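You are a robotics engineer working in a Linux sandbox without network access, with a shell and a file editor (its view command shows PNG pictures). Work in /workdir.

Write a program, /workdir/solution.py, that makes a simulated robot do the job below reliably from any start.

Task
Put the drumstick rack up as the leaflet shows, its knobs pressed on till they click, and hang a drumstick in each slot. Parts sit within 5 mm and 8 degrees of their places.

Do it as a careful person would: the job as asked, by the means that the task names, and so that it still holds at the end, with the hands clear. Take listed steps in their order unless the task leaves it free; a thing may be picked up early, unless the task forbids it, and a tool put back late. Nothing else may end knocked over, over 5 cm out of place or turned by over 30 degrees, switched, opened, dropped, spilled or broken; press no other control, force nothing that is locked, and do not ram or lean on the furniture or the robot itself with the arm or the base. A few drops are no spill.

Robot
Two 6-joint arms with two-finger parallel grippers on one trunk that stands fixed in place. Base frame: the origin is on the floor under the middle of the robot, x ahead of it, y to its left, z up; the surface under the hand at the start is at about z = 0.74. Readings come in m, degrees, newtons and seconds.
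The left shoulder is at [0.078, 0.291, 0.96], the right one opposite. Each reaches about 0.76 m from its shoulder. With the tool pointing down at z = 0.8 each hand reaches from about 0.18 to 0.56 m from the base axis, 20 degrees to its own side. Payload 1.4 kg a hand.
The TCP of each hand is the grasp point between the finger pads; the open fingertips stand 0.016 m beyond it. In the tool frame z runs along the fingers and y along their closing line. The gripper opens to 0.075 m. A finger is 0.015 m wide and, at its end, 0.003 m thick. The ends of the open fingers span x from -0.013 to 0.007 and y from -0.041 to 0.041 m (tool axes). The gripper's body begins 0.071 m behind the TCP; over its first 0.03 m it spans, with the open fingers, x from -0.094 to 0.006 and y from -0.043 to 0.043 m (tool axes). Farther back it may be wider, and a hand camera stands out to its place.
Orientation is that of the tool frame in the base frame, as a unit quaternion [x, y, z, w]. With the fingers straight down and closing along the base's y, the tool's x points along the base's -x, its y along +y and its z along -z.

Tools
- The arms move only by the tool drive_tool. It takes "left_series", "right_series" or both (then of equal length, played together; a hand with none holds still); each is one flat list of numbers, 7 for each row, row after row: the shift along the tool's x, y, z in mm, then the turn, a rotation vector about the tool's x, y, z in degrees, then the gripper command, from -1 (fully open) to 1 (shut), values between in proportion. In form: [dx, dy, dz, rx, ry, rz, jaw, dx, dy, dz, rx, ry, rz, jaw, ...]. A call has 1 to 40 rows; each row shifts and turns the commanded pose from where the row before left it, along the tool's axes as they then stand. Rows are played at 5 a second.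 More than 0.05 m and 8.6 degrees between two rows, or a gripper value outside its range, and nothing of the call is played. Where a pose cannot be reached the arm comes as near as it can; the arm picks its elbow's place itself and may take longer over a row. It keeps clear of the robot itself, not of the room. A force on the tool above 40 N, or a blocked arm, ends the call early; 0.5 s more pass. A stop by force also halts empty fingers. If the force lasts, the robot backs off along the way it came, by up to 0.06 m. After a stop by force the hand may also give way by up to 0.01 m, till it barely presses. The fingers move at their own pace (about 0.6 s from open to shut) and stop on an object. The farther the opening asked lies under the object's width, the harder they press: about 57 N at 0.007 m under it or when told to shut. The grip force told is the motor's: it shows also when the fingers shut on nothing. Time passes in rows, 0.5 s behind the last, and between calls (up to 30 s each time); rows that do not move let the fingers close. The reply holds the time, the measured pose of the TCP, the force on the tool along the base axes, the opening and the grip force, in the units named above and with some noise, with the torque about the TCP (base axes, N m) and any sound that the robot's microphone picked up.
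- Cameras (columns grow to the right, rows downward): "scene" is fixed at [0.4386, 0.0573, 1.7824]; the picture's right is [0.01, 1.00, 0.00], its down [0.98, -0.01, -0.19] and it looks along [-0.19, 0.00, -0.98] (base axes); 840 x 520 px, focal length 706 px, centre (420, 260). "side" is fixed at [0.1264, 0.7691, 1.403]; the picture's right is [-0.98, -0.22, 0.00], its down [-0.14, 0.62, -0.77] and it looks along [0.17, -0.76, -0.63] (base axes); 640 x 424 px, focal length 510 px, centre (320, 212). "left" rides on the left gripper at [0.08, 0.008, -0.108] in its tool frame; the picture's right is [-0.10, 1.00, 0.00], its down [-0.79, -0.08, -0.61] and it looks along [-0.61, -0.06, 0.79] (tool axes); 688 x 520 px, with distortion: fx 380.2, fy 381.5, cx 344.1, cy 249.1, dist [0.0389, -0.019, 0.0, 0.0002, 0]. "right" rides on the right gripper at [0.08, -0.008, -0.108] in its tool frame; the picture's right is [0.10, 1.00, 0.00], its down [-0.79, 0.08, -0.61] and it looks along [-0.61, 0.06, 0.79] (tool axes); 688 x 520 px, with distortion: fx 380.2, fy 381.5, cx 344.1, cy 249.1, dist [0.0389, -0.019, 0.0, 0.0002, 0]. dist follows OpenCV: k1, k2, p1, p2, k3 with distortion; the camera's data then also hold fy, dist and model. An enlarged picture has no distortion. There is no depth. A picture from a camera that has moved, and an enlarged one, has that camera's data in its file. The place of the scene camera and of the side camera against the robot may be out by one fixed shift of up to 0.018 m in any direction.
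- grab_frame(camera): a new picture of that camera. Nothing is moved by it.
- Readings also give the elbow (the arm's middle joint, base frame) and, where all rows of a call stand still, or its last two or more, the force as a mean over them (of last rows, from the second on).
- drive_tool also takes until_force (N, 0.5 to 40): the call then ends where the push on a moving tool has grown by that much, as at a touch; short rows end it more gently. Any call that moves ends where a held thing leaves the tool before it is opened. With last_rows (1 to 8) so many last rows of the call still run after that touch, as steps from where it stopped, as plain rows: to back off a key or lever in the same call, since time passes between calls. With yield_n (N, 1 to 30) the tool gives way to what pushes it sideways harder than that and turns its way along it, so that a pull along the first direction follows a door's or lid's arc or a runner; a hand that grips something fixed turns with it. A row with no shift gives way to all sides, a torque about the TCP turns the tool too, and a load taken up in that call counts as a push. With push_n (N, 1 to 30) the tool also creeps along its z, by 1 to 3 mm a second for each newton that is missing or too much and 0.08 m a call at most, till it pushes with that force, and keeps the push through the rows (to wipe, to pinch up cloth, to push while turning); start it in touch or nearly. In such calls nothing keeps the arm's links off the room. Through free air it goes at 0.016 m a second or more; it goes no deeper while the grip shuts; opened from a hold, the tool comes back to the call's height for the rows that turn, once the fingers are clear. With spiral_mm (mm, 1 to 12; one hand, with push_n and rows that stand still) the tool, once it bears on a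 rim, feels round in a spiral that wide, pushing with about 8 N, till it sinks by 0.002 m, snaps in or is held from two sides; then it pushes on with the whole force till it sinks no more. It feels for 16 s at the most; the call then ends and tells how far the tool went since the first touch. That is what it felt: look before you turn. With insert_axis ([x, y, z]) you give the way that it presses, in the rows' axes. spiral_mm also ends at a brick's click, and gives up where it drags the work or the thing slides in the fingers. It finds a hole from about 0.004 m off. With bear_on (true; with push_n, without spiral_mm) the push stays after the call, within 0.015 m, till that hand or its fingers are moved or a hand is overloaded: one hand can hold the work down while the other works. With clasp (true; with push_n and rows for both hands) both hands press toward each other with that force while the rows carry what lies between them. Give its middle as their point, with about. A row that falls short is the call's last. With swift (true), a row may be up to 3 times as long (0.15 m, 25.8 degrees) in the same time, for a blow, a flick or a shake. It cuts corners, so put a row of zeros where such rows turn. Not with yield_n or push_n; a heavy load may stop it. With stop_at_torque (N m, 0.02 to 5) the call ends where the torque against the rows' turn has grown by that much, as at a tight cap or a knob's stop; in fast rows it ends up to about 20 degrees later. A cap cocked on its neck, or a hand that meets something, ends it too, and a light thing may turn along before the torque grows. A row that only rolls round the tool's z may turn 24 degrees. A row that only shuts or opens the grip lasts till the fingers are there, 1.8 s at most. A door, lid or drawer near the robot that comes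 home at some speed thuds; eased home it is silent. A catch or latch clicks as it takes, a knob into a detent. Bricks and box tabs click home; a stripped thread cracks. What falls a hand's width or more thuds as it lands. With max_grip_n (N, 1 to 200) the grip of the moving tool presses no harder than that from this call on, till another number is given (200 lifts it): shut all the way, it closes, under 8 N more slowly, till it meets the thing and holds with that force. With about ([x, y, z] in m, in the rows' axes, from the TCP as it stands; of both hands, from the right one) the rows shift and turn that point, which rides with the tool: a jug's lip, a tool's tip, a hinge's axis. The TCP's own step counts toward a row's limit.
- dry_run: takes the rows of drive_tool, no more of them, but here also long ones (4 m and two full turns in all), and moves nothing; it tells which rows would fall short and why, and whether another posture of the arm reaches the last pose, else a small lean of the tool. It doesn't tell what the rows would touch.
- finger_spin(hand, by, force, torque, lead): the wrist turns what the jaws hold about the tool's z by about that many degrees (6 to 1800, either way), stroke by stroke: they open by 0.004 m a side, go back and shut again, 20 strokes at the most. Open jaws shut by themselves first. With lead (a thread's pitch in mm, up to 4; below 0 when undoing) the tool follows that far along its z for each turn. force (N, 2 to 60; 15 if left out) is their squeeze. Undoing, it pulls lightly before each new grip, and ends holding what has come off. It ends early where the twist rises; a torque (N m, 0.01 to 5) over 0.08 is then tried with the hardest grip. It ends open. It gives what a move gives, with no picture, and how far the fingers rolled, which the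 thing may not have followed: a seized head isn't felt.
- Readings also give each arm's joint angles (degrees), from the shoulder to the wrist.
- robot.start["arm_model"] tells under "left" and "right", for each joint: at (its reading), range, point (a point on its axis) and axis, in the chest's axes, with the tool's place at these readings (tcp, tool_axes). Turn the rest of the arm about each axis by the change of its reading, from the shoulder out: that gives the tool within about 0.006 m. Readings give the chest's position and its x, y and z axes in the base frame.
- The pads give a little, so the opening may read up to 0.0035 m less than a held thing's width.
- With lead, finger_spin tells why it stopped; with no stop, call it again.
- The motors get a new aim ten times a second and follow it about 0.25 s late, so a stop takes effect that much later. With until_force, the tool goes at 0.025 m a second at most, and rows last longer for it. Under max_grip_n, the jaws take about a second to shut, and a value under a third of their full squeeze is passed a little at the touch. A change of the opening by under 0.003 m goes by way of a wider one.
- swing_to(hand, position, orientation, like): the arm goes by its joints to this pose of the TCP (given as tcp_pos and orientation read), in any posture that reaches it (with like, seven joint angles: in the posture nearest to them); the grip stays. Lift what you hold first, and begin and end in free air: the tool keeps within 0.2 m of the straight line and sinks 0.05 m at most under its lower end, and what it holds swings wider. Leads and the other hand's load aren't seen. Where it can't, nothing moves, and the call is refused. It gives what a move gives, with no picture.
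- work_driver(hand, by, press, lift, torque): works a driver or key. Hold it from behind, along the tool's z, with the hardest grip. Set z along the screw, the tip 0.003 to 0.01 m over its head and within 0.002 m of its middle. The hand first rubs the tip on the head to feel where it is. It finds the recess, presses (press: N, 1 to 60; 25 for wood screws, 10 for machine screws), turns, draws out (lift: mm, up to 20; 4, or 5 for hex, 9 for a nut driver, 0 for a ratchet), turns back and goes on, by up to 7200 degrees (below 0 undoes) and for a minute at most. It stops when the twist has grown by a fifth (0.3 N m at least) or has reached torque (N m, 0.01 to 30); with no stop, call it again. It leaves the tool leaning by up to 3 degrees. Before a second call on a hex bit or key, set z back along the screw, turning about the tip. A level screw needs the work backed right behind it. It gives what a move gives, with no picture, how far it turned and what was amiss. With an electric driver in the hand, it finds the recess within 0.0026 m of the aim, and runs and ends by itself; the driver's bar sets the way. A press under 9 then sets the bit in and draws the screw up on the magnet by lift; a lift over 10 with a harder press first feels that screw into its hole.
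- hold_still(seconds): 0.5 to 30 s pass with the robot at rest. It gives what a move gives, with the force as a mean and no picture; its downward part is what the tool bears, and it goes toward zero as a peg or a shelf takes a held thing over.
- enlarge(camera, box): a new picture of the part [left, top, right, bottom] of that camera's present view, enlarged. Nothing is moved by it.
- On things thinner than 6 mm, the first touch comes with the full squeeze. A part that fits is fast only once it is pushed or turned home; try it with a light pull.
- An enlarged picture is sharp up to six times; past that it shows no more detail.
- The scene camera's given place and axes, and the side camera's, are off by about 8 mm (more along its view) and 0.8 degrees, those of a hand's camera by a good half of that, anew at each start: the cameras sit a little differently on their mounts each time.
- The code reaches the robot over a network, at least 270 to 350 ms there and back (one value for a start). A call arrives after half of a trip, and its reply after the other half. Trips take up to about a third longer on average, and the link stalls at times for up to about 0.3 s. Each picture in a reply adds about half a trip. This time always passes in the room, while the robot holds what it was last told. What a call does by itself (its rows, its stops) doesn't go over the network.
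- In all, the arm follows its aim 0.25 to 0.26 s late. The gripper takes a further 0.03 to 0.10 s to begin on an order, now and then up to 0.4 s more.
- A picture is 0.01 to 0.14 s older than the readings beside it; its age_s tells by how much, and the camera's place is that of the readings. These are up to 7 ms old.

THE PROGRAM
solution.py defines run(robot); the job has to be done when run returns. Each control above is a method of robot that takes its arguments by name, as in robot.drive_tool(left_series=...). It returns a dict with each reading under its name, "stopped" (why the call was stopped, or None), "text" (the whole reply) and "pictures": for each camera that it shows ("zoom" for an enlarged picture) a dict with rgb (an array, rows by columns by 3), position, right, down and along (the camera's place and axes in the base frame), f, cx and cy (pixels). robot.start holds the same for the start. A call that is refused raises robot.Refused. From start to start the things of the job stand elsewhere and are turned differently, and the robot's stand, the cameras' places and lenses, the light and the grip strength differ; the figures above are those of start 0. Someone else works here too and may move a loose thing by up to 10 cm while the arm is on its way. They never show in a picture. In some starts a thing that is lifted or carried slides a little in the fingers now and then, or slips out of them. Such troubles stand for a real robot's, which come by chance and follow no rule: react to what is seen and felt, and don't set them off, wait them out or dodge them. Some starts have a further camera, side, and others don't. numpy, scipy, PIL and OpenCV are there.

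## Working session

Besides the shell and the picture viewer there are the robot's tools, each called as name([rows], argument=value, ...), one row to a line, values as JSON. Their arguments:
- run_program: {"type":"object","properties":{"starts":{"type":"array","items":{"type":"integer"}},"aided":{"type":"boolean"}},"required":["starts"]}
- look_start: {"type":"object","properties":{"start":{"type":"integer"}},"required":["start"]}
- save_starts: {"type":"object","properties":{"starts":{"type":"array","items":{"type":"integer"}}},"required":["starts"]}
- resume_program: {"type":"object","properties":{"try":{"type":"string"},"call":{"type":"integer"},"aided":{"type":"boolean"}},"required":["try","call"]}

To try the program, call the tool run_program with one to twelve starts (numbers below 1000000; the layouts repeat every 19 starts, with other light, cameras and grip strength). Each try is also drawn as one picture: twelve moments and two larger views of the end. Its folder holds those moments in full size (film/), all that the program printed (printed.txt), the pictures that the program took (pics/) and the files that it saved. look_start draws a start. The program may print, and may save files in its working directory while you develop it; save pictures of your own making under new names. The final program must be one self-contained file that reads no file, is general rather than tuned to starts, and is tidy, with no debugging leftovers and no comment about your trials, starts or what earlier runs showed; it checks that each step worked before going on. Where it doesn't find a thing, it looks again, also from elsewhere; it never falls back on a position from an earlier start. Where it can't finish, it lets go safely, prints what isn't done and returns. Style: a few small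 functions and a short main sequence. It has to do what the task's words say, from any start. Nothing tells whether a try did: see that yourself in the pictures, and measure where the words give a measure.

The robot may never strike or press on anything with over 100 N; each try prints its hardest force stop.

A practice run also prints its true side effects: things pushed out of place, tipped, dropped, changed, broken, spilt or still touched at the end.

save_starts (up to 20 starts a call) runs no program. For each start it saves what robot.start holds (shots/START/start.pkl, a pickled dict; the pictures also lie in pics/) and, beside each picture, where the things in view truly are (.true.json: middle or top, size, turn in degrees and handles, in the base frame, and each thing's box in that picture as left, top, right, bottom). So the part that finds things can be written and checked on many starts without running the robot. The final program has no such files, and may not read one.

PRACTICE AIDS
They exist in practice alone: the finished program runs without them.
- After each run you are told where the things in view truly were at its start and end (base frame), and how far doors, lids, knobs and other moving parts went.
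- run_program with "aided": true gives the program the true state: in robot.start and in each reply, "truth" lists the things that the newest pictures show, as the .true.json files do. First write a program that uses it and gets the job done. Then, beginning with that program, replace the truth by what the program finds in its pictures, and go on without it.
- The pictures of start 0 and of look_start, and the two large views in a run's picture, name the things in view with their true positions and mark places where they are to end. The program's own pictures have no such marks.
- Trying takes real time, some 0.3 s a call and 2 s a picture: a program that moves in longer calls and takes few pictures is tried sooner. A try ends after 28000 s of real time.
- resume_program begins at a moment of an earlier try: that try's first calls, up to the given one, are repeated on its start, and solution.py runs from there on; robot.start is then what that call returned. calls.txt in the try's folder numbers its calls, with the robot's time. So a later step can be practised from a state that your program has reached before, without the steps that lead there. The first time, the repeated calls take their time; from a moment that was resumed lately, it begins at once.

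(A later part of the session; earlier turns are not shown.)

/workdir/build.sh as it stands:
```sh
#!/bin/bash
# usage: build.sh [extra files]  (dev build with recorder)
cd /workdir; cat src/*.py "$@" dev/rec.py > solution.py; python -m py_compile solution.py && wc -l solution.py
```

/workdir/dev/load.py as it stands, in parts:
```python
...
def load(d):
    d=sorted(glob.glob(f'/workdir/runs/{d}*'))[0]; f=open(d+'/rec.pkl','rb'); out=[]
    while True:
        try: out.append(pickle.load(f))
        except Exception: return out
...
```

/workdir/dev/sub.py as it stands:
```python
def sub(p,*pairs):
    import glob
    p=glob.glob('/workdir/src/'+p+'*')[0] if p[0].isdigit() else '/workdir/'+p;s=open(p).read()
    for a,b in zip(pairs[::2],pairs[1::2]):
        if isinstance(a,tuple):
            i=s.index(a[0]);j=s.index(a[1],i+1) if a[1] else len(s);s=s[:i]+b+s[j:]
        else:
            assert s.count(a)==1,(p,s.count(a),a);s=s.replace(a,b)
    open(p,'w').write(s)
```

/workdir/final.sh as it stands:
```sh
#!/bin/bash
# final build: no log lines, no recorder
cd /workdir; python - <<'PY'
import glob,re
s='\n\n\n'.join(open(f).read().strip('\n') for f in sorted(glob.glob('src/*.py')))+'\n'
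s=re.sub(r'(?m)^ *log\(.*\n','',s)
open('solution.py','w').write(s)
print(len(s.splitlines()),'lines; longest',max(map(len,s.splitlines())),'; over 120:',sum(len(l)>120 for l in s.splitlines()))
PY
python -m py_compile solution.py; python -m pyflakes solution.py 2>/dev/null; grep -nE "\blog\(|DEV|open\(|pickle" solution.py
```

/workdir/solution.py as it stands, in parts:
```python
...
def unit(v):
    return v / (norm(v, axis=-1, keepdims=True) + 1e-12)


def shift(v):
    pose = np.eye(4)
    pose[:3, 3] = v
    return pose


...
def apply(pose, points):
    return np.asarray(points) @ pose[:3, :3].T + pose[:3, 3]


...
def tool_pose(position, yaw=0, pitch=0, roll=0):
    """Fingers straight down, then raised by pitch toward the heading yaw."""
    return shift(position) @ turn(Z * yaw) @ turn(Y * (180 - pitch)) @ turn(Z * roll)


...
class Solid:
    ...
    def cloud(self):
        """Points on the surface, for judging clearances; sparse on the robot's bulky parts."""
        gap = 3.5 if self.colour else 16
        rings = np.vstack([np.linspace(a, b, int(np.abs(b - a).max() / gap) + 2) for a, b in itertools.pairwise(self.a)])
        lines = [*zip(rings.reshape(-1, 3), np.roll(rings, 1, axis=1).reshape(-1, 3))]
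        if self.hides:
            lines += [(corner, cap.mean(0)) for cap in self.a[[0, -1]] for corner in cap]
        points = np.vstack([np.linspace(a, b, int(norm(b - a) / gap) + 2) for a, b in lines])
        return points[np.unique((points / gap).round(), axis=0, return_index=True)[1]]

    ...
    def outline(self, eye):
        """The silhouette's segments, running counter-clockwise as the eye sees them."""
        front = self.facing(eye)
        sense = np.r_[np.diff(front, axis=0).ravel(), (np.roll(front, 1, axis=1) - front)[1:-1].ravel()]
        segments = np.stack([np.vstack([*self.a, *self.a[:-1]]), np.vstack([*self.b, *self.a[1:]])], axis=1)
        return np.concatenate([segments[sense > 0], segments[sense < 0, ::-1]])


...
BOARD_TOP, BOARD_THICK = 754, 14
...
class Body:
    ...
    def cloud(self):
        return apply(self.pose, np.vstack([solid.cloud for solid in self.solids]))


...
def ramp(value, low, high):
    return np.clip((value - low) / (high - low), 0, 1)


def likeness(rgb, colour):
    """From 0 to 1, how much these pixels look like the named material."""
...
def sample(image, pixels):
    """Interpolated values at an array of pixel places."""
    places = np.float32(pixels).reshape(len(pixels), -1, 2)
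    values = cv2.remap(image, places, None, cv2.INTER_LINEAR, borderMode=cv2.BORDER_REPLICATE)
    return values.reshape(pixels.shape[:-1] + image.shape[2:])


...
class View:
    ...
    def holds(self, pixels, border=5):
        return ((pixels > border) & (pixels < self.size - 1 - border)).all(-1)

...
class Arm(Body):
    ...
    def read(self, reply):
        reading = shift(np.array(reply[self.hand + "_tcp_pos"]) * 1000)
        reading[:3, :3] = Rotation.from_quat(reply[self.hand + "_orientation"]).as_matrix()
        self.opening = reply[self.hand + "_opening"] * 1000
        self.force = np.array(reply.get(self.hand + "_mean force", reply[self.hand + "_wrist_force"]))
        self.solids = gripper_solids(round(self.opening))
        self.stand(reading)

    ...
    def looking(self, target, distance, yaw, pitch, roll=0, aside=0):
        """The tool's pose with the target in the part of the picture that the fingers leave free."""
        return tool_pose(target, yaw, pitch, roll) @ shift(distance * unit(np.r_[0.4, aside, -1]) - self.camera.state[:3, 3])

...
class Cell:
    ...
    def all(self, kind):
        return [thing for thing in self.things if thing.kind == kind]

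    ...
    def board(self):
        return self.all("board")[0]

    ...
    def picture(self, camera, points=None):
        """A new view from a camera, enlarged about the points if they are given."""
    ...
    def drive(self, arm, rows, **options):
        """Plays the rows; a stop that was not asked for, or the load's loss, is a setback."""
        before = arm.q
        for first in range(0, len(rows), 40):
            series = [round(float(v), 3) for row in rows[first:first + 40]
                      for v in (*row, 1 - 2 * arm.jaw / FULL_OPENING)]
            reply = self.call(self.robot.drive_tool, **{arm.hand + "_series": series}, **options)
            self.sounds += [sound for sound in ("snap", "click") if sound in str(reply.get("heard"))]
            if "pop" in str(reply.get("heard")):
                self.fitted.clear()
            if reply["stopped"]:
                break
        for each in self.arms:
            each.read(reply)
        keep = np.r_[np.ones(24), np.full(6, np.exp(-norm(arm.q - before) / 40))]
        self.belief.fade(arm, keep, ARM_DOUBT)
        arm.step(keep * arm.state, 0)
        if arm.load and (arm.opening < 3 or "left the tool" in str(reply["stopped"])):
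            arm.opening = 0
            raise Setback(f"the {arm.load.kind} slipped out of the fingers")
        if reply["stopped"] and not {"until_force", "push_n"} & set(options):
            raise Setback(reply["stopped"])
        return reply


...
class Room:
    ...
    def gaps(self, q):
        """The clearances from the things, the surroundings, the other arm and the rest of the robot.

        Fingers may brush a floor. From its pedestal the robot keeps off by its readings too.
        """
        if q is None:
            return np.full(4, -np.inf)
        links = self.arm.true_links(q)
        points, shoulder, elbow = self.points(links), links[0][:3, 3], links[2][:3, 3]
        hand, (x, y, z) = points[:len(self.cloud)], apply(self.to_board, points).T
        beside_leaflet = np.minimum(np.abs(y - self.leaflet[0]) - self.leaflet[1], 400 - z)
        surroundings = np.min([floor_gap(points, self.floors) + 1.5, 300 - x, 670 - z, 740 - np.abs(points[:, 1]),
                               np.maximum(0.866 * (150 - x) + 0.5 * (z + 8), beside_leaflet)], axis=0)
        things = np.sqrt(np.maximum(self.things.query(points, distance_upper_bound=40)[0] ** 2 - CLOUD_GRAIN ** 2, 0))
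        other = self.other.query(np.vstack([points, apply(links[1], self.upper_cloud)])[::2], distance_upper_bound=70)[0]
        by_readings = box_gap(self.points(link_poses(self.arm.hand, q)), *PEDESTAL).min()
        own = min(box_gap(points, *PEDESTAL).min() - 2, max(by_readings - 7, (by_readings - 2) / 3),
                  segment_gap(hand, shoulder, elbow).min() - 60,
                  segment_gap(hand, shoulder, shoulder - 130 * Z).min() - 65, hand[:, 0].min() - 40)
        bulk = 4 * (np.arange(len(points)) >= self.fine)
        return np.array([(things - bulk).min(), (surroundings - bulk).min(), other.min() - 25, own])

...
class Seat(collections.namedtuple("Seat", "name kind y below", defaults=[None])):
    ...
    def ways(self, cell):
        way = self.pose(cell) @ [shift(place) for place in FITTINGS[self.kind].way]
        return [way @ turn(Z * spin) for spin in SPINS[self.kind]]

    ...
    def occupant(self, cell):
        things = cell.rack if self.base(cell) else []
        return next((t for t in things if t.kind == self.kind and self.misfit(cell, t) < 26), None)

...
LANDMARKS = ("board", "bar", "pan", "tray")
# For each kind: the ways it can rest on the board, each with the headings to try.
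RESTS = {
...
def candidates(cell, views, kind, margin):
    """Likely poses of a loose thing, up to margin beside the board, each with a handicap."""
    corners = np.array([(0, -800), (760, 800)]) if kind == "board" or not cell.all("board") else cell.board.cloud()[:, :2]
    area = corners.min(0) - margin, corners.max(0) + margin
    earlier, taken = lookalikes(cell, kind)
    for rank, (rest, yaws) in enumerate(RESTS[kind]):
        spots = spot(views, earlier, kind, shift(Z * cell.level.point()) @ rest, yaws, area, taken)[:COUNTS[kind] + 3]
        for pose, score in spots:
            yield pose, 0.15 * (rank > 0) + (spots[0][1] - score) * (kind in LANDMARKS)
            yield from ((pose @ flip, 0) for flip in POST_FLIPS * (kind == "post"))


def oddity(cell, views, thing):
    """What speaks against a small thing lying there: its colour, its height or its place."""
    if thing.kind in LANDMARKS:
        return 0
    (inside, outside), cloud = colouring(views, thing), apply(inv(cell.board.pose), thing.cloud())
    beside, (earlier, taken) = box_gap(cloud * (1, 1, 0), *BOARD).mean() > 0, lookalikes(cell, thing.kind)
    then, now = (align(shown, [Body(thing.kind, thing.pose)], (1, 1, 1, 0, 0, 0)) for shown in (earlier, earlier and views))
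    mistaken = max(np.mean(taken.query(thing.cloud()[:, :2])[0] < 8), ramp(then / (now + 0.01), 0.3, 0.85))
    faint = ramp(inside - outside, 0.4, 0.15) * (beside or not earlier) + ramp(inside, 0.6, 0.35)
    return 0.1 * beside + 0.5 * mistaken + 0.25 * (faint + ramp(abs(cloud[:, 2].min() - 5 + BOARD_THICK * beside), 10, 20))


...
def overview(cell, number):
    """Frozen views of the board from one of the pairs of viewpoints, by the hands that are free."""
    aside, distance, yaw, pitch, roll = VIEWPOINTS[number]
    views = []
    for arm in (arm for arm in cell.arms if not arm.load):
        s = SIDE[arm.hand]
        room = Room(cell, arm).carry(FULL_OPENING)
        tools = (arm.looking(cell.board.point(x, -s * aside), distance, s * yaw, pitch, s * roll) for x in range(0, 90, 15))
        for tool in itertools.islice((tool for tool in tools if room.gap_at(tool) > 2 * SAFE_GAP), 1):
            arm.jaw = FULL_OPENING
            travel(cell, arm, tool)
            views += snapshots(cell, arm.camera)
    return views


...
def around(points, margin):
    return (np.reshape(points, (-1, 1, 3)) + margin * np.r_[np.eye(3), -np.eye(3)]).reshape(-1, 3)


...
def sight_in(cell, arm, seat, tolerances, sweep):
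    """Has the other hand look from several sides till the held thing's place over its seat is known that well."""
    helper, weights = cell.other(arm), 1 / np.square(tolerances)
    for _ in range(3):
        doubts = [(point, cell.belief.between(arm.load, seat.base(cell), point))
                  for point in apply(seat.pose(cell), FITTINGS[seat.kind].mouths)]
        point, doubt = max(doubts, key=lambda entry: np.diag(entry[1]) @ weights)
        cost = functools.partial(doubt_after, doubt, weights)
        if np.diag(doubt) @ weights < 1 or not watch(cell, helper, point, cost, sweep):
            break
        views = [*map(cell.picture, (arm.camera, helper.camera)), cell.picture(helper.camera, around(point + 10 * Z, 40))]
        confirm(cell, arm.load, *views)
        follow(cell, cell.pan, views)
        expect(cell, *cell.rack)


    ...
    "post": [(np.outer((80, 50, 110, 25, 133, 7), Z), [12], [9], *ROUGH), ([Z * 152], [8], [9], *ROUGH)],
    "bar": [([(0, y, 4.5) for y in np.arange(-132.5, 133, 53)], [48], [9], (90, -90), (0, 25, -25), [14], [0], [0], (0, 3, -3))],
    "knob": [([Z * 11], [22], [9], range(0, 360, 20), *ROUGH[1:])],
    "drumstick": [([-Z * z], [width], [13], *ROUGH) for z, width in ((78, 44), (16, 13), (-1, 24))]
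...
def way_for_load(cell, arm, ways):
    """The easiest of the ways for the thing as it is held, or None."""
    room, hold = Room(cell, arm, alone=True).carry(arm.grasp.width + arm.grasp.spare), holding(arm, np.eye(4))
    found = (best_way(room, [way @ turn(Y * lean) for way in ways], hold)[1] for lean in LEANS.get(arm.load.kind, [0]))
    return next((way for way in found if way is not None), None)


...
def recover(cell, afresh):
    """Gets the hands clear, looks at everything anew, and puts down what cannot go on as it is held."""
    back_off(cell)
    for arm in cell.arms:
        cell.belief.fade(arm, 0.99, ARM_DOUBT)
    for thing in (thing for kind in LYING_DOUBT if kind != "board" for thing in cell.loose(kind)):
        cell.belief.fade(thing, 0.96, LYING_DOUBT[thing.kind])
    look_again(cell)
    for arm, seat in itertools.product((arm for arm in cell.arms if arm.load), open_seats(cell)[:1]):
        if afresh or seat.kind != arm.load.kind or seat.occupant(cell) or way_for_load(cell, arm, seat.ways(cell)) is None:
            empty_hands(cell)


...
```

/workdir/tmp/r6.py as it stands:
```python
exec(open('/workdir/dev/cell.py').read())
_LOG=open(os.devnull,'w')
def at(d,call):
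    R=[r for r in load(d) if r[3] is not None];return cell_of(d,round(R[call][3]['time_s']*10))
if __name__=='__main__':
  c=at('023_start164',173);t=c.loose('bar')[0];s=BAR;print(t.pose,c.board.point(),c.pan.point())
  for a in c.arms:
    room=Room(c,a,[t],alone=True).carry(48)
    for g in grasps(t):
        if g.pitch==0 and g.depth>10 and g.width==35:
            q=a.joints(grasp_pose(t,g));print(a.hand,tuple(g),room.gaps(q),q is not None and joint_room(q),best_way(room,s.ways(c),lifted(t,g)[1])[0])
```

```bash
cd /workdir && cat src/30_vision.py
```

```text
# ---------------------------------------------------------------- pictures

def ramp(value, low, high):
    return np.clip((value - low) / (high - low), 0, 1)


def likeness(rgb, colour):
    """From 0 to 1, how much these pixels look like the named material."""
    r, g, b = np.moveaxis(rgb, -1, 0)
    total = r + g + b + 15
    red, yellow = (r - g) / total, (g - b) / total
    if colour == "yellow":
        return ramp(yellow, 0.12, 0.19) * ramp(red, 0.25, 0.18)
    if colour == "red":
        return ramp(red - yellow, 0.10, 0.20)
    if colour == "skin":
        return ramp(red + yellow, 0.04, 0.085) * ramp(yellow, 0.19, 0.15) * ramp(red - yellow, 0.25, 0.18) * ramp(total, 110, 170)
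    if colour == "black":
        return ramp(total, 360, 270) * ramp(np.abs(r - b), 45, 25)
    return ramp(yellow, 0.24, 0.14) * ramp(red, 0.14, 0.08)


def colour_cast(rgb):
    """The tint of a picture's bright greys."""
    pixels = np.float32(rgb).reshape(-1, 3)
    greys = pixels[(pixels.min(1) >= 0.6 * pixels.max(1)) & (pixels.max(1) < 250)]
    white = np.median(greys[greys.sum(1) >= np.percentile(greys.sum(1), 70)], axis=0)
    return white / white.mean()


def sample(image, pixels):
    """Interpolated values at an array of pixel places."""
    places = np.float32(pixels).reshape(len(pixels), -1, 2)
    values = cv2.remap(image, places, None, cv2.INTER_LINEAR, borderMode=cv2.BORDER_REPLICATE)
    return values.reshape(pixels.shape[:-1] + image.shape[2:])


def told_pose(picture):
    return frame(np.array(picture["position"]) * 1000, np.array(picture["along"]), np.array(picture["down"]))


class View:
    """An undistorted picture with its camera and the depths that are expected in it."""

    def __init__(self, picture, camera, cast=1):
        self.camera, self.f = camera, picture["f"]
        self.centre = np.array([picture["cx"], picture["cy"]]) - 0.5
        rgb = np.ascontiguousarray(picture["rgb"])
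        self.size = np.array(rgb.shape[1::-1])
        if "dist" in picture:
            lens, ideal = (np.array([[self.f, 0, self.centre[0]], [0, fy, self.centre[1]], [0, 0, 1]])
                           for fy in (picture["fy"], self.f))
            maps = cv2.initUndistortRectifyMap(lens, np.array(picture["dist"], float), None, ideal,
                                               rgb.shape[1::-1], cv2.CV_32FC1)
            rgb = cv2.remap(rgb, *maps, cv2.INTER_CUBIC, borderMode=cv2.BORDER_REPLICATE)
        self.rgb = cv2.GaussianBlur(np.float32(rgb) / cast, (0, 0), 0.7)
        self.depths = self.backdrop = np.full(rgb.shape[:2], 1e5, np.float32)

    def project(self, points):
        local = apply(inv(self.camera.pose), points)
        return self.centre + self.f * local[..., :2] / np.maximum(local[..., 2:], 1), local[..., 2]

    def holds(self, pixels, border=5):
        return ((pixels > border) & (pixels < self.size - 1 - border)).all(-1)

    def shade(self, bodies):
        """Draws a rough depth picture of the bodies, from far to near."""
        faces = []
        for body in bodies:
            eye = apply(inv(body.pose), self.camera.point())
            for solid in (s for s in body.solids if s.hides):
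                front = solid.facing(eye) > 0
                for group in (solid.quads[front[1:-1]], solid.a[[0, -1]][front[[0, -1], 0]]):
                    pixels, depth = self.project(apply(body.pose, group))
                    ahead = (depth > 25).all(1) & ((pixels.max(1) > 0) & (pixels.min(1) < self.size)).all(1)
                    faces += zip(depth[ahead].mean(1), np.int32(pixels[ahead].round()))
        image = np.full_like(self.backdrop, 1e5)
        for depth, corners in sorted(faces, key=lambda face: -face[0]):
            cv2.fillPoly(image, [corners], float(depth))
        self.depths = np.minimum(image, self.backdrop)

    def frozen(self, screens):
        """A copy that keeps the camera, and what stands in its way, as they are now."""
        view = copy.copy(self)
        view.shade(screens)
        view.backdrop, view.camera = cv2.erode(view.depths, np.ones((7, 7))), Body("camera", self.camera.pose)
        return view

    def blanked(self, bodies):
        """A frozen copy that shows nothing where these bodies are."""
        view = self.frozen(bodies)
        view.backdrop *= view.backdrop == 1e5
        return view

    def contour(self, body, solid, step=5):
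        """A solid's visible silhouette: points in space and in the picture, outward normals, depths."""
        ends = apply(body.pose, solid.outline(apply(inv(body.pose), self.camera.point())))
        far = np.maximum(norm(ends - self.camera.point(), axis=2).mean(1), 50)
        across = norm(np.cross(ends[:, 1] - ends[:, 0], unit(ends.mean(1) - self.camera.point())), axis=1)
        run = np.r_[0, np.cumsum(across * self.f / far + 1e-6)]
        step = max(step, run[-1] / 600)
        place = np.interp(np.arange(step / 2, run[-1], step), run, np.arange(len(run)))
        start, end = ends[place.astype(int)].transpose(1, 0, 2)
        points = start + (end - start) * (place % 1)[:, None]
        pixels, depth = self.project(points)
        normals = unit(self.project(points + 0.1 * unit(end - start))[0] - pixels)[:, ::-1] * [-1, 1]
        keep = self.holds(pixels) & (depth > 25)
        for outward, bulge in ((3, 8), (-2, 60)):
            column, row = np.int32(np.clip(pixels + outward * normals + 0.5, 0, self.size - 1)).T
            keep &= self.depths[row, column] > depth - bulge
        return points[keep], pixels[keep], normals[keep], depth[keep]

    def edges(self, pixels, normals, colour, reach):
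        """At each pixel along the normals: just where an edge of that material lies, and how clear it is.

        Skin may lose its colour in the shade, and chrome mirrors other things except on its top.
        """
        steps = np.arange(-reach - 3, reach + 4)
        line = pixels[:, None] + steps[:, None] * normals[:, None]
        sideways = 1.5 * normals[:, None, ::-1] * [1, -1]
        profile = sum(sample(self.rgb, line + k * sideways) for k in (-1, 0, 1)) / 3
        change = (profile[:, 2:] - profile[:, :-2])[:, 1:-1]
        grey = change.mean(-1)
        strength = np.sqrt(grey ** 2 + 2 * ((change - grey[..., None]) ** 2).sum(-1))
        disguised = {"skin": 1, "chrome": ramp(normals @ self.camera.pose[2, :2, None], 0.5, 0.1)}.get(colour, 0)
        like = np.maximum(likeness(profile, colour), np.float32(0.3 * disguised))
        clear = strength / (strength + 30) * like[:, :-4] * (1 - 0.6 * like[:, 4:]) * (strength > 4)
        if colour in ("black", "bore"):
            clear *= grey > 0
        before, here, after = strength[:, :-2], strength[:, 1:-1], strength[:, 2:]
        fine = 0.5 * (after - before) / np.maximum(2 * here - before - after, 1e-3)
        return steps[3:-3] + np.clip(fine, -0.5, 0.5), clear[:, 1:-1] * (here >= before) * (here > after)


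def colouring(views, body):
    """How much the pictures look like the body's material, just inside and just outside its outline."""
    solid, samples = body.solids[0], [(1, 0)]
    for view in views:
        _, pixels, normals, _ = view.contour(body, solid)
        if len(pixels):
            samples += list(likeness(sample(view.rgb, pixels[:, None] + [[-2.5], [3.5]] * normals[:, None]), solid.colour))
    return np.mean(samples, axis=0)


def shade(views, bodies):
    for view in views:
        view.shade(bodies)


class Outline:
    """A solid's visible outline, and the edges across it as far out as the state's doubt reaches."""

    def __init__(self, view, body, solid, slopes, doubt):
        points, pixels, normals, depth = view.contour(body, solid)
        self.body, self.count = body, len(points)
        if self.count:
            local = np.c_[normals * view.f, -((pixels - view.centre) * normals).sum(1)] / depth[:, None]
            gradients = local @ view.camera.pose[:3, :3].T
            self.rows = np.c_[gradients, np.radians(np.cross(points, gradients))] @ slopes
            self.sigma = np.hypot(0.5, solid.slack * view.f / depth)
            self.spread = np.sqrt(abs((self.rows @ doubt * self.rows).sum(1).mean()))
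            self.reach = int(min(4 * self.spread, 150) + 2 * self.sigma.mean() + 3)
            self.places, self.clear = view.edges(pixels, normals, solid.colour, self.reach)

    def support(self, shifts, blur):
        """How well the edges bear out each of many shifts of the outline's points."""
        width = np.hypot(self.sigma.mean() + 0.3, blur * self.spread)
        kernel = np.exp(-0.5 * (np.arange(-int(3 * width), int(3 * width) + 1)[None] / width) ** 2)
        soft = np.minimum(cv2.filter2D(self.clear, -1, kernel), cv2.dilate(self.clear, np.uint8(kernel > 0.13)))
        soft[:, [0, -1]] = 0
        columns = np.clip(np.int32(shifts + self.reach + 0.5), 0, 2 * self.reach)
        return soft.ravel()[columns + soft.shape[1] * np.arange(self.count)].sum(1) / (self.count + 24)

    def pull(self, width):
        """The information on the state, the pull on it, and how well each point lies on an edge."""
        variance = self.sigma ** 2 + 0.8 + width ** 2
        best = np.arange(self.count), np.argmax(self.clear * np.exp(-0.5 * self.places ** 2 / variance[:, None]), axis=1)
        offsets, clear = self.places[best], self.clear[best]
        hits = ramp(clear, 0.04, 0.17) * ramp(np.abs(offsets) / (self.sigma + 0.4), 2, 1)
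        trust = clear * ramp(hits.mean() + width / 4, 0.1, 0.5) / (1 + offsets ** 2 / variance) ** 2
        weights = trust / self.sigma ** 2 / (0.8 + trust.sum() / 12)
        return self.rows.T @ (self.rows * weights[:, None]), self.rows.T @ (weights * offsets), hits


def square_root(covariance):
    values, vectors = np.linalg.eigh(covariance)
    return vectors * np.sqrt(np.maximum(values, 0))


def likeliest_change(outlines, doubt):
    """The change of state within the doubt that best lays the outlines on edges, bred from random ones."""
    root, random = square_root(doubt), np.random.default_rng(0)
    effects, axes = np.linalg.eigh(root.T @ sum(o.rows.T @ o.rows / o.count for o in outlines) @ root)
    basis = root @ axes[:, effects > 0.1][:, -12:]
    rows, best = [np.float32(outline.rows @ basis).T for outline in outlines], np.zeros((1, basis.shape[1]))
    noise = random.normal(0, 1.2, (1800, basis.shape[1]))
    for scale in 0.65 ** np.arange(8):
        trials = np.float32(np.vstack([best, random.choice(best, len(noise)) + noise]))
        support = sum(outline.support(trials @ slopes, 0.15 * scale) for outline, slopes in zip(outlines, rows))
        best = trials[np.argsort((trials ** 2).sum(1) - 800 * support)[:20]]
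        noise = random.normal(0, 1.2, (600, basis.shape[1]))
        noise *= np.where(random.random(noise.shape) < 0.15, 1, 0.65 * scale * random.random((600, 1)))
    return basis @ best[0]


class Belief:
    """A joint Gaussian estimate of the states of some bodies, refined by pictures."""

    def __init__(self):
        self.part, self.covariance, self.hits = {}, np.zeros((0, 0)), {}

    def track(self, body, doubt):
        """Begins anew with a body whose state has this spread."""
        if body not in self.part:
            self.part[body] = slice(len(self.covariance), len(self.covariance) + len(doubt))
            self.covariance = np.pad(self.covariance, (0, len(doubt)))
        self.fade(body, 0, doubt)

    def fade(self, body, keep, doubt):
        """Keeps a share of what is known of a body's state; the rest reverts to the doubt."""
        part = self.part[body]
        self.covariance[:, part] *= keep
        self.covariance.T[:, part] *= keep
        self.covariance[part, part] += np.diag((1 - keep ** 2) * np.square(doubt))

    def slopes(self, body):
        rows = self.slopes(body.parent) if body.parent else np.zeros((6, len(self.covariance)))
        if body in self.part:
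            rows[:, self.part[body]] = body.slopes()
        return rows

    def outlines(self, views, bodies, doubt):
        slopes = {body: self.slopes(body) for body in bodies + [view.camera for view in views]}
        outlines = (Outline(view, body, solid, slopes[body] - slopes[view.camera], doubt)
                    for view in views for body in bodies for solid in body.solids if solid.colour and solid.slack)
        return [outline for outline in outlines if outline.count]

    def move(self, states, change):
        for body, part in self.part.items():
            body.step(states[body], change[part])
        return change

    def descend(self, views, bodies, states, moved):
        """A search, then an iterated Kalman update, from a guess; gives the change and its covariance."""
        prior, gain = self.covariance, np.eye(len(moved))
        self.move(states, moved)
        self.hits = {**self.hits, **dict.fromkeys(bodies, ())}
        for doubt in (prior, prior / 2, prior / 16):
            outlines = self.outlines(views, bodies, doubt)
            if not any(outline.spread > 1.2 for outline in outlines):
                break
            moved = self.move(states, moved + likeliest_change(outlines, doubt))
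        for width in (1.5, 0.5, 0):
            if not (outlines := outlines and self.outlines(views, bodies, 0 * prior)):
                break
            information, pull, hits = zip(*(outline.pull(width) for outline in outlines))
            gain = inv(np.eye(len(prior)) + sum(information) @ prior)
            moved = self.move(states, prior @ gain @ (sum(pull) + sum(information) @ moved))
            for body in bodies:
                self.hits[body] = [hit for outline, found in zip(outlines, hits) if outline.body is body for hit in found]
        return moved, (prior @ gain + gain.T @ prior) / 2

    def fit(self, views, bodies, least=0, guesses=1):
        """Lays the bodies' outlines on the edges, unless they then match less than the least share."""
        states, none, trials = {body: body.state for body in self.part}, np.zeros(len(self.covariance)), []
        for k in range(guesses):
            guess = square_root(self.covariance) @ np.random.default_rng(k).normal(none) if k else none
            trials.append((*self.descend(views, bodies, states, guess), self.hits, self.match(*bodies)))
            if self.match(*bodies) > 0.8:
                break
        moved, covariance, self.hits, match = max(trials, key=lambda trial: trial[-1])
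        self.move(states, moved if match >= least else none)
        if match >= least:
            self.covariance = covariance

    def match(self, *bodies, benefit=0):
        """The share of the bodies' outline on edges in their last fit; benefit if little of it showed."""
        hits = [hit for body in bodies for hit in self.hits.get(body, ())]
        return float((sum(hits) + 6 * benefit) / (len(hits) + 6))

    def between(self, body, other, point):
        """The covariance of a point of a body, relative to another body."""
        slopes = inv(twist_slopes(np.eye(3), point))[:3] @ (self.slopes(body) - self.slopes(other))
        return slopes @ self.covariance @ slopes.T


def align(views, bodies, doubt, mover=None, benefit=0):
    """Fits by moving only the mover, or else the first body; tells how well the bodies match."""
    belief = Belief()
    belief.track(mover or bodies[0], doubt)
    belief.fit(views, bodies)
    return belief.match(*bodies, benefit=benefit)


def edge_field(image):
    """Edge directions as doubled angles, weighted by a saturating edge strength."""
    dx, dy = (cv2.Sobel(image, cv2.CV_32F, k, 1 - k).reshape(*image.shape[:2], -1) for k in (1, 0))
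    power = (dx * dx + dy * dy).mean(-1, keepdims=True)
    return np.dstack([(dx * dx - dy * dy).mean(-1), (2 * dx * dy).mean(-1)]) / (power + 30 ** 2)


def stencil(body, scale):
    """What edge_field and the colour map show around a body seen from above, as a kernel."""
    half = int(norm(body.cloud()[:, :2], axis=1).max() / scale) + 6
    mask = np.zeros((8 * half + 4,) * 2, np.uint8)
    for faces in (body.solids[0].quads.reshape(-1, 4, 3), body.solids[0].a[:1]):
        for face in np.int32(4 * (apply(body.pose, faces)[..., :2] / scale + half) + 2):
            cv2.fillPoly(mask, [face], 255)
    mask = cv2.GaussianBlur(cv2.resize(np.float32(mask), None, fx=0.25, fy=0.25, interpolation=cv2.INTER_AREA),
                            (0, 0), 0.6)
    edges = edge_field(mask / 15)
    inside = mask / 255
    around = cv2.dilate(inside, np.ones((7, 7))) - inside
    return np.dstack([edges / norm(edges, axis=2).sum(), 0.5 * inside / inside.sum() - 0.25 * around / around.sum()])


def plan_view(views, grid, colour):
    """Edges and the material's likeness on a level grid of points, as a mean over the views that show them."""
    total = np.zeros((*grid.shape[:2], 4), np.float32)
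    for view in views:
        pixels, depth = view.project(grid)
        seen = view.holds(pixels) & (depth > 30) & (sample(cv2.erode(view.depths, np.ones((5, 5))), pixels) > depth + 10)
        blur = 0.4 * norm(grid[0, 1] - grid[0, 0]) * view.f / max(np.median(depth), 200)
        flat = sample(cv2.GaussianBlur(view.rgb, (0, 0), blur), pixels)
        total += np.dstack([edge_field(flat), likeness(flat, colour) - 0.4, seen]) * seen[..., None]
    return total[..., :3] / (total[..., 3:] + 0.2)


def spot(views, earlier, kind, rest, yaws, area, taken):
    """Likely poses and their scores, best first, of a thing that rests as given in the area.

    What the earlier views show too, or lies at the taken points, does not count.
    """
    scale, middle = np.clip(np.ptp(Body(kind).cloud()) / 80, 2.5, 6), Z * Body(kind, rest).middle()
    xs, ys = (np.arange(low, high, scale) for low, high in zip(*area))
    grid = np.dstack([*np.meshgrid(xs, ys), np.zeros((len(ys), len(xs)))]) + middle
    free, colour = taken.query(grid[..., :2], distance_upper_bound=7)[0] > 7, SHAPES[kind][0].colour
    field = (plan_view(views, grid, colour) - plan_view(earlier, grid, colour)) * free[..., None]
    best, best_yaw = np.full(free.shape, -1, np.float32), np.zeros(free.shape)
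    for yaw in yaws:
        kernel = stencil(Body(kind, turn(Z * yaw) @ rest), scale)
        score = sum(cv2.filter2D(field[..., k], -1, kernel[..., k], borderType=cv2.BORDER_CONSTANT) for k in range(3))
        best_yaw[score > best] = yaw
        best = np.maximum(best, score)
    peaks = map(tuple, np.argwhere((best == cv2.dilate(best, np.ones((int(18 / scale) * 2 + 1,) * 2))) & (best > (0.08 if earlier else 0.25))))
    return [(shift(grid[peak] - middle) @ turn(Z * best_yaw[peak]) @ rest, best[peak])
            for peak in sorted(peaks, key=lambda peak: -best[peak])]
```

```bash
cd /workdir && cat > tmp/e1.py <<'E'
exec(open('/workdir/dev/sub.py').read())
sub('20','''int(np.abs(b - a).max() / gap) + 2) for a, b in itertools''','''int(np.abs(b - a).max() / gap) + 2)
                           for a, b in itertools''')
sub('30','''        return ramp(red + yellow, 0.04, 0.085) * ramp(yellow, 0.19, 0.15) * ramp(red - yellow, 0.25, 0.18) * ramp(total, 110, 170)''',
'''        hue = ramp(red + yellow, 0.04, 0.085) * ramp(yellow, 0.19, 0.15) * ramp(red - yellow, 0.25, 0.18)
        return hue * ramp(total, 110, 170)''',
'''            samples += list(likeness(sample(view.rgb, pixels[:, None] + [[-2.5], [3.5]] * normals[:, None]), solid.colour))''',
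'''            pairs = pixels[:, None] + [[-2.5], [3.5]] * normals[:, None]
            samples += list(likeness(sample(view.rgb, pairs), solid.colour))''',
'''        best = np.arange(self.count), np.argmax(self.clear * np.exp(-0.5 * self.places ** 2 / variance[:, None]), axis=1)''',
'''        nearness = np.exp(-0.5 * self.places ** 2 / variance[:, None])
        best = np.arange(self.count), np.argmax(self.clear * nearness, axis=1)''',
'''[hit for outline, found in zip(outlines, hits) if outline.body is body for hit in found]''',
'''[hit for each, found in zip(outlines, hits) if each.body is body for hit in found]''',
'''        seen = view.holds(pixels) & (depth > 30) & (sample(cv2.erode(view.depths, np.ones((5, 5))), pixels) > depth + 10)''',
'''        nearest = sample(cv2.erode(view.depths, np.ones((5, 5))), pixels)
        seen = view.holds(pixels) & (depth > 30) & (nearest > depth + 10)''',
'''    peaks = map(tuple, np.argwhere((best == cv2.dilate(best, np.ones((int(18 / scale) * 2 + 1,) * 2))) & (best > (0.08 if earlier else 0.25))))''',
'''    best_nearby = cv2.dilate(best, np.ones((int(18 / scale) * 2 + 1,) * 2))
    peaks = map(tuple, np.argwhere((best == best_nearby) & (best > (0.08 if earlier else 0.25))))''')
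sub('40','''        return tool_pose(target, yaw, pitch, roll) @ shift(distance * unit(np.r_[0.4, aside, -1]) - self.camera.state[:3, 3])''',
'''        eye = distance * unit(np.r_[0.4, aside, -1])
        return tool_pose(target, yaw, pitch, roll) @ shift(eye - self.camera.state[:3, 3])''')
sub('50','''        other = self.other.query(np.vstack([points, apply(links[1], self.upper_cloud)])[::2], distance_upper_bound=70)[0]''',
'''        whole = np.vstack([points, apply(links[1], self.upper_cloud)])
        other = self.other.query(whole[::2], distance_upper_bound=70)[0]''',
'''not {"until_force", "push_n"} & set(options):''','''"until_force" not in options:''')
sub('60','''    corners = np.array([(0, -800), (760, 800)]) if kind == "board" or not cell.all("board") else cell.board.cloud()[:, :2]''',
'''    corners = REACH if kind == "board" or not cell.all("board") else cell.board.cloud()[:, :2]''',
'''# For each kind: the ways it''','''REACH = np.array([(0, -800), (760, 800)])
# For each kind: the ways it''',
'''(1, 1, 1, 0, 0, 0)) for shown in''','''(1, 1, 1, 0, 0, 0))
                 for shown in''',
'''    return 0.1 * beside + 0.5 * mistaken + 0.25 * (faint + ramp(abs(cloud[:, 2].min() - 5 + BOARD_THICK * beside), 10, 20))''',
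'''    afloat = ramp(abs(cloud[:, 2].min() - 5 + BOARD_THICK * beside), 10, 20)
    return 0.1 * beside + 0.5 * mistaken + 0.25 * (faint + afloat)''',
'''s * yaw, pitch, s * roll) for x in''','''s * yaw, pitch, s * roll)
                 for x in''')
sub('65','''        views = [*map(cell.picture, (arm.camera, helper.camera)), cell.picture(helper.camera, around(point + 10 * Z, 40))]''',
'''        views = [cell.picture(arm.camera), cell.picture(helper.camera),
                 cell.picture(helper.camera, around(point + 10 * Z, 40))]''')
sub('70','''[48], [9], (90, -90), (0, 25, -25), [14], [0], [0], (0, 3, -3))],''','''[48], [9],
             (90, -90), (0, 25, -25), [14], [0], [0], (0, 3, -3))],''')
sub('80','''        if afresh or seat.kind != arm.load.kind or seat.occupant(cell) or way_for_load(cell, arm, seat.ways(cell)) is None:''',
'''        unwanted = seat.kind != arm.load.kind or seat.occupant(cell)
        if afresh or unwanted or way_for_load(cell, arm, seat.ways(cell)) is None:''')
E
python tmp/e1.py && ./build.sh && timeout 500 python tmp/r7.py 027_start215/116 && ./final.sh && python - <<'E'
import ast,re
s=open('/workdir/solution.py').read();t=ast.parse(s)
names=[n.name for n in ast.walk(t) if isinstance(n,(ast.FunctionDef,ast.ClassDef))]+[x.id for n in t.body if isinstance(n,ast.Assign) for g in n.targets for x in ast.walk(g) if isinstance(x,ast.Name)]
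print('unused',[n for n in names if len(re.findall(r'\b'+n+r'\b',s))<2])
print('longest',sorted(((n.end_lineno-n.lineno+1,n.name) for n in ast.walk(t) if isinstance(n,ast.FunctionDef)),reverse=True)[:5])
E
grep -nE "#|print" solution.py | grep -v -- "-----" | cut -c1-150; cp -r src tmp/src_030; cp solution.py tmp/final_030.py
```

```text
2048 solution.py
027_start215/116 [224.47  70.89 766.28] [ 0. -0.  1.] direct 0.0
  rough 3.5 ('left', ((0, np.float64(132.5), 4.5), 48, 9, 90, 0, 14, 0, 0, -3))
  pick right ((-14, 26.5, 4.5), 35, 13, 0, -11, 13, 0, 0, 0)
  route in True
  to [237.96  70.59 761.41] [0. 0. 1.] 0 route out True
   True 10s
1917 lines; longest 119 ; over 120: 0
226:# The board's origin is on its top, a drumstick's in its knuckle, other parts' on their underside.
655:# An arm's errors: joint offsets, joint give per N m, base twist, tool twist, joint backlash.
656:# The joint offsets are taken to leave the fingertips where they are read in a middling pose.
1059:# How a part goes on the rack: the height of its seat over the underside of what bears it; its way
1060:# to the seat; the points where it enters and how well these must be known; how closely it sits.
1115:# For each kind: the ways it can rest on the board, each with the headings to try.
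1132:# Where a hand looks, to its side of the board's middle; from how far; its yaw, pitch and roll.
1463:# The place on the thing and its width there, how much wider the fingers open, the hand's turn
1464:# relative to the thing as it lies, and how far toward the fingertips the place lies. Then, if the
1465:# thing is to swing down in a light grip as it is lifted, the hand's pitch when it hangs; and, in
1466:# a tight spot, how far the hand leans about the thing's length and comes in off its middle.
1479:# Any grip at all, good only for getting a thing out into the open.
1492:# How far off its way a thing may lean, and how it may be tilted when it is put down.
1888:            print("Setback:", setback)
1917:        print(f"Not done: the {seat.name}")
```

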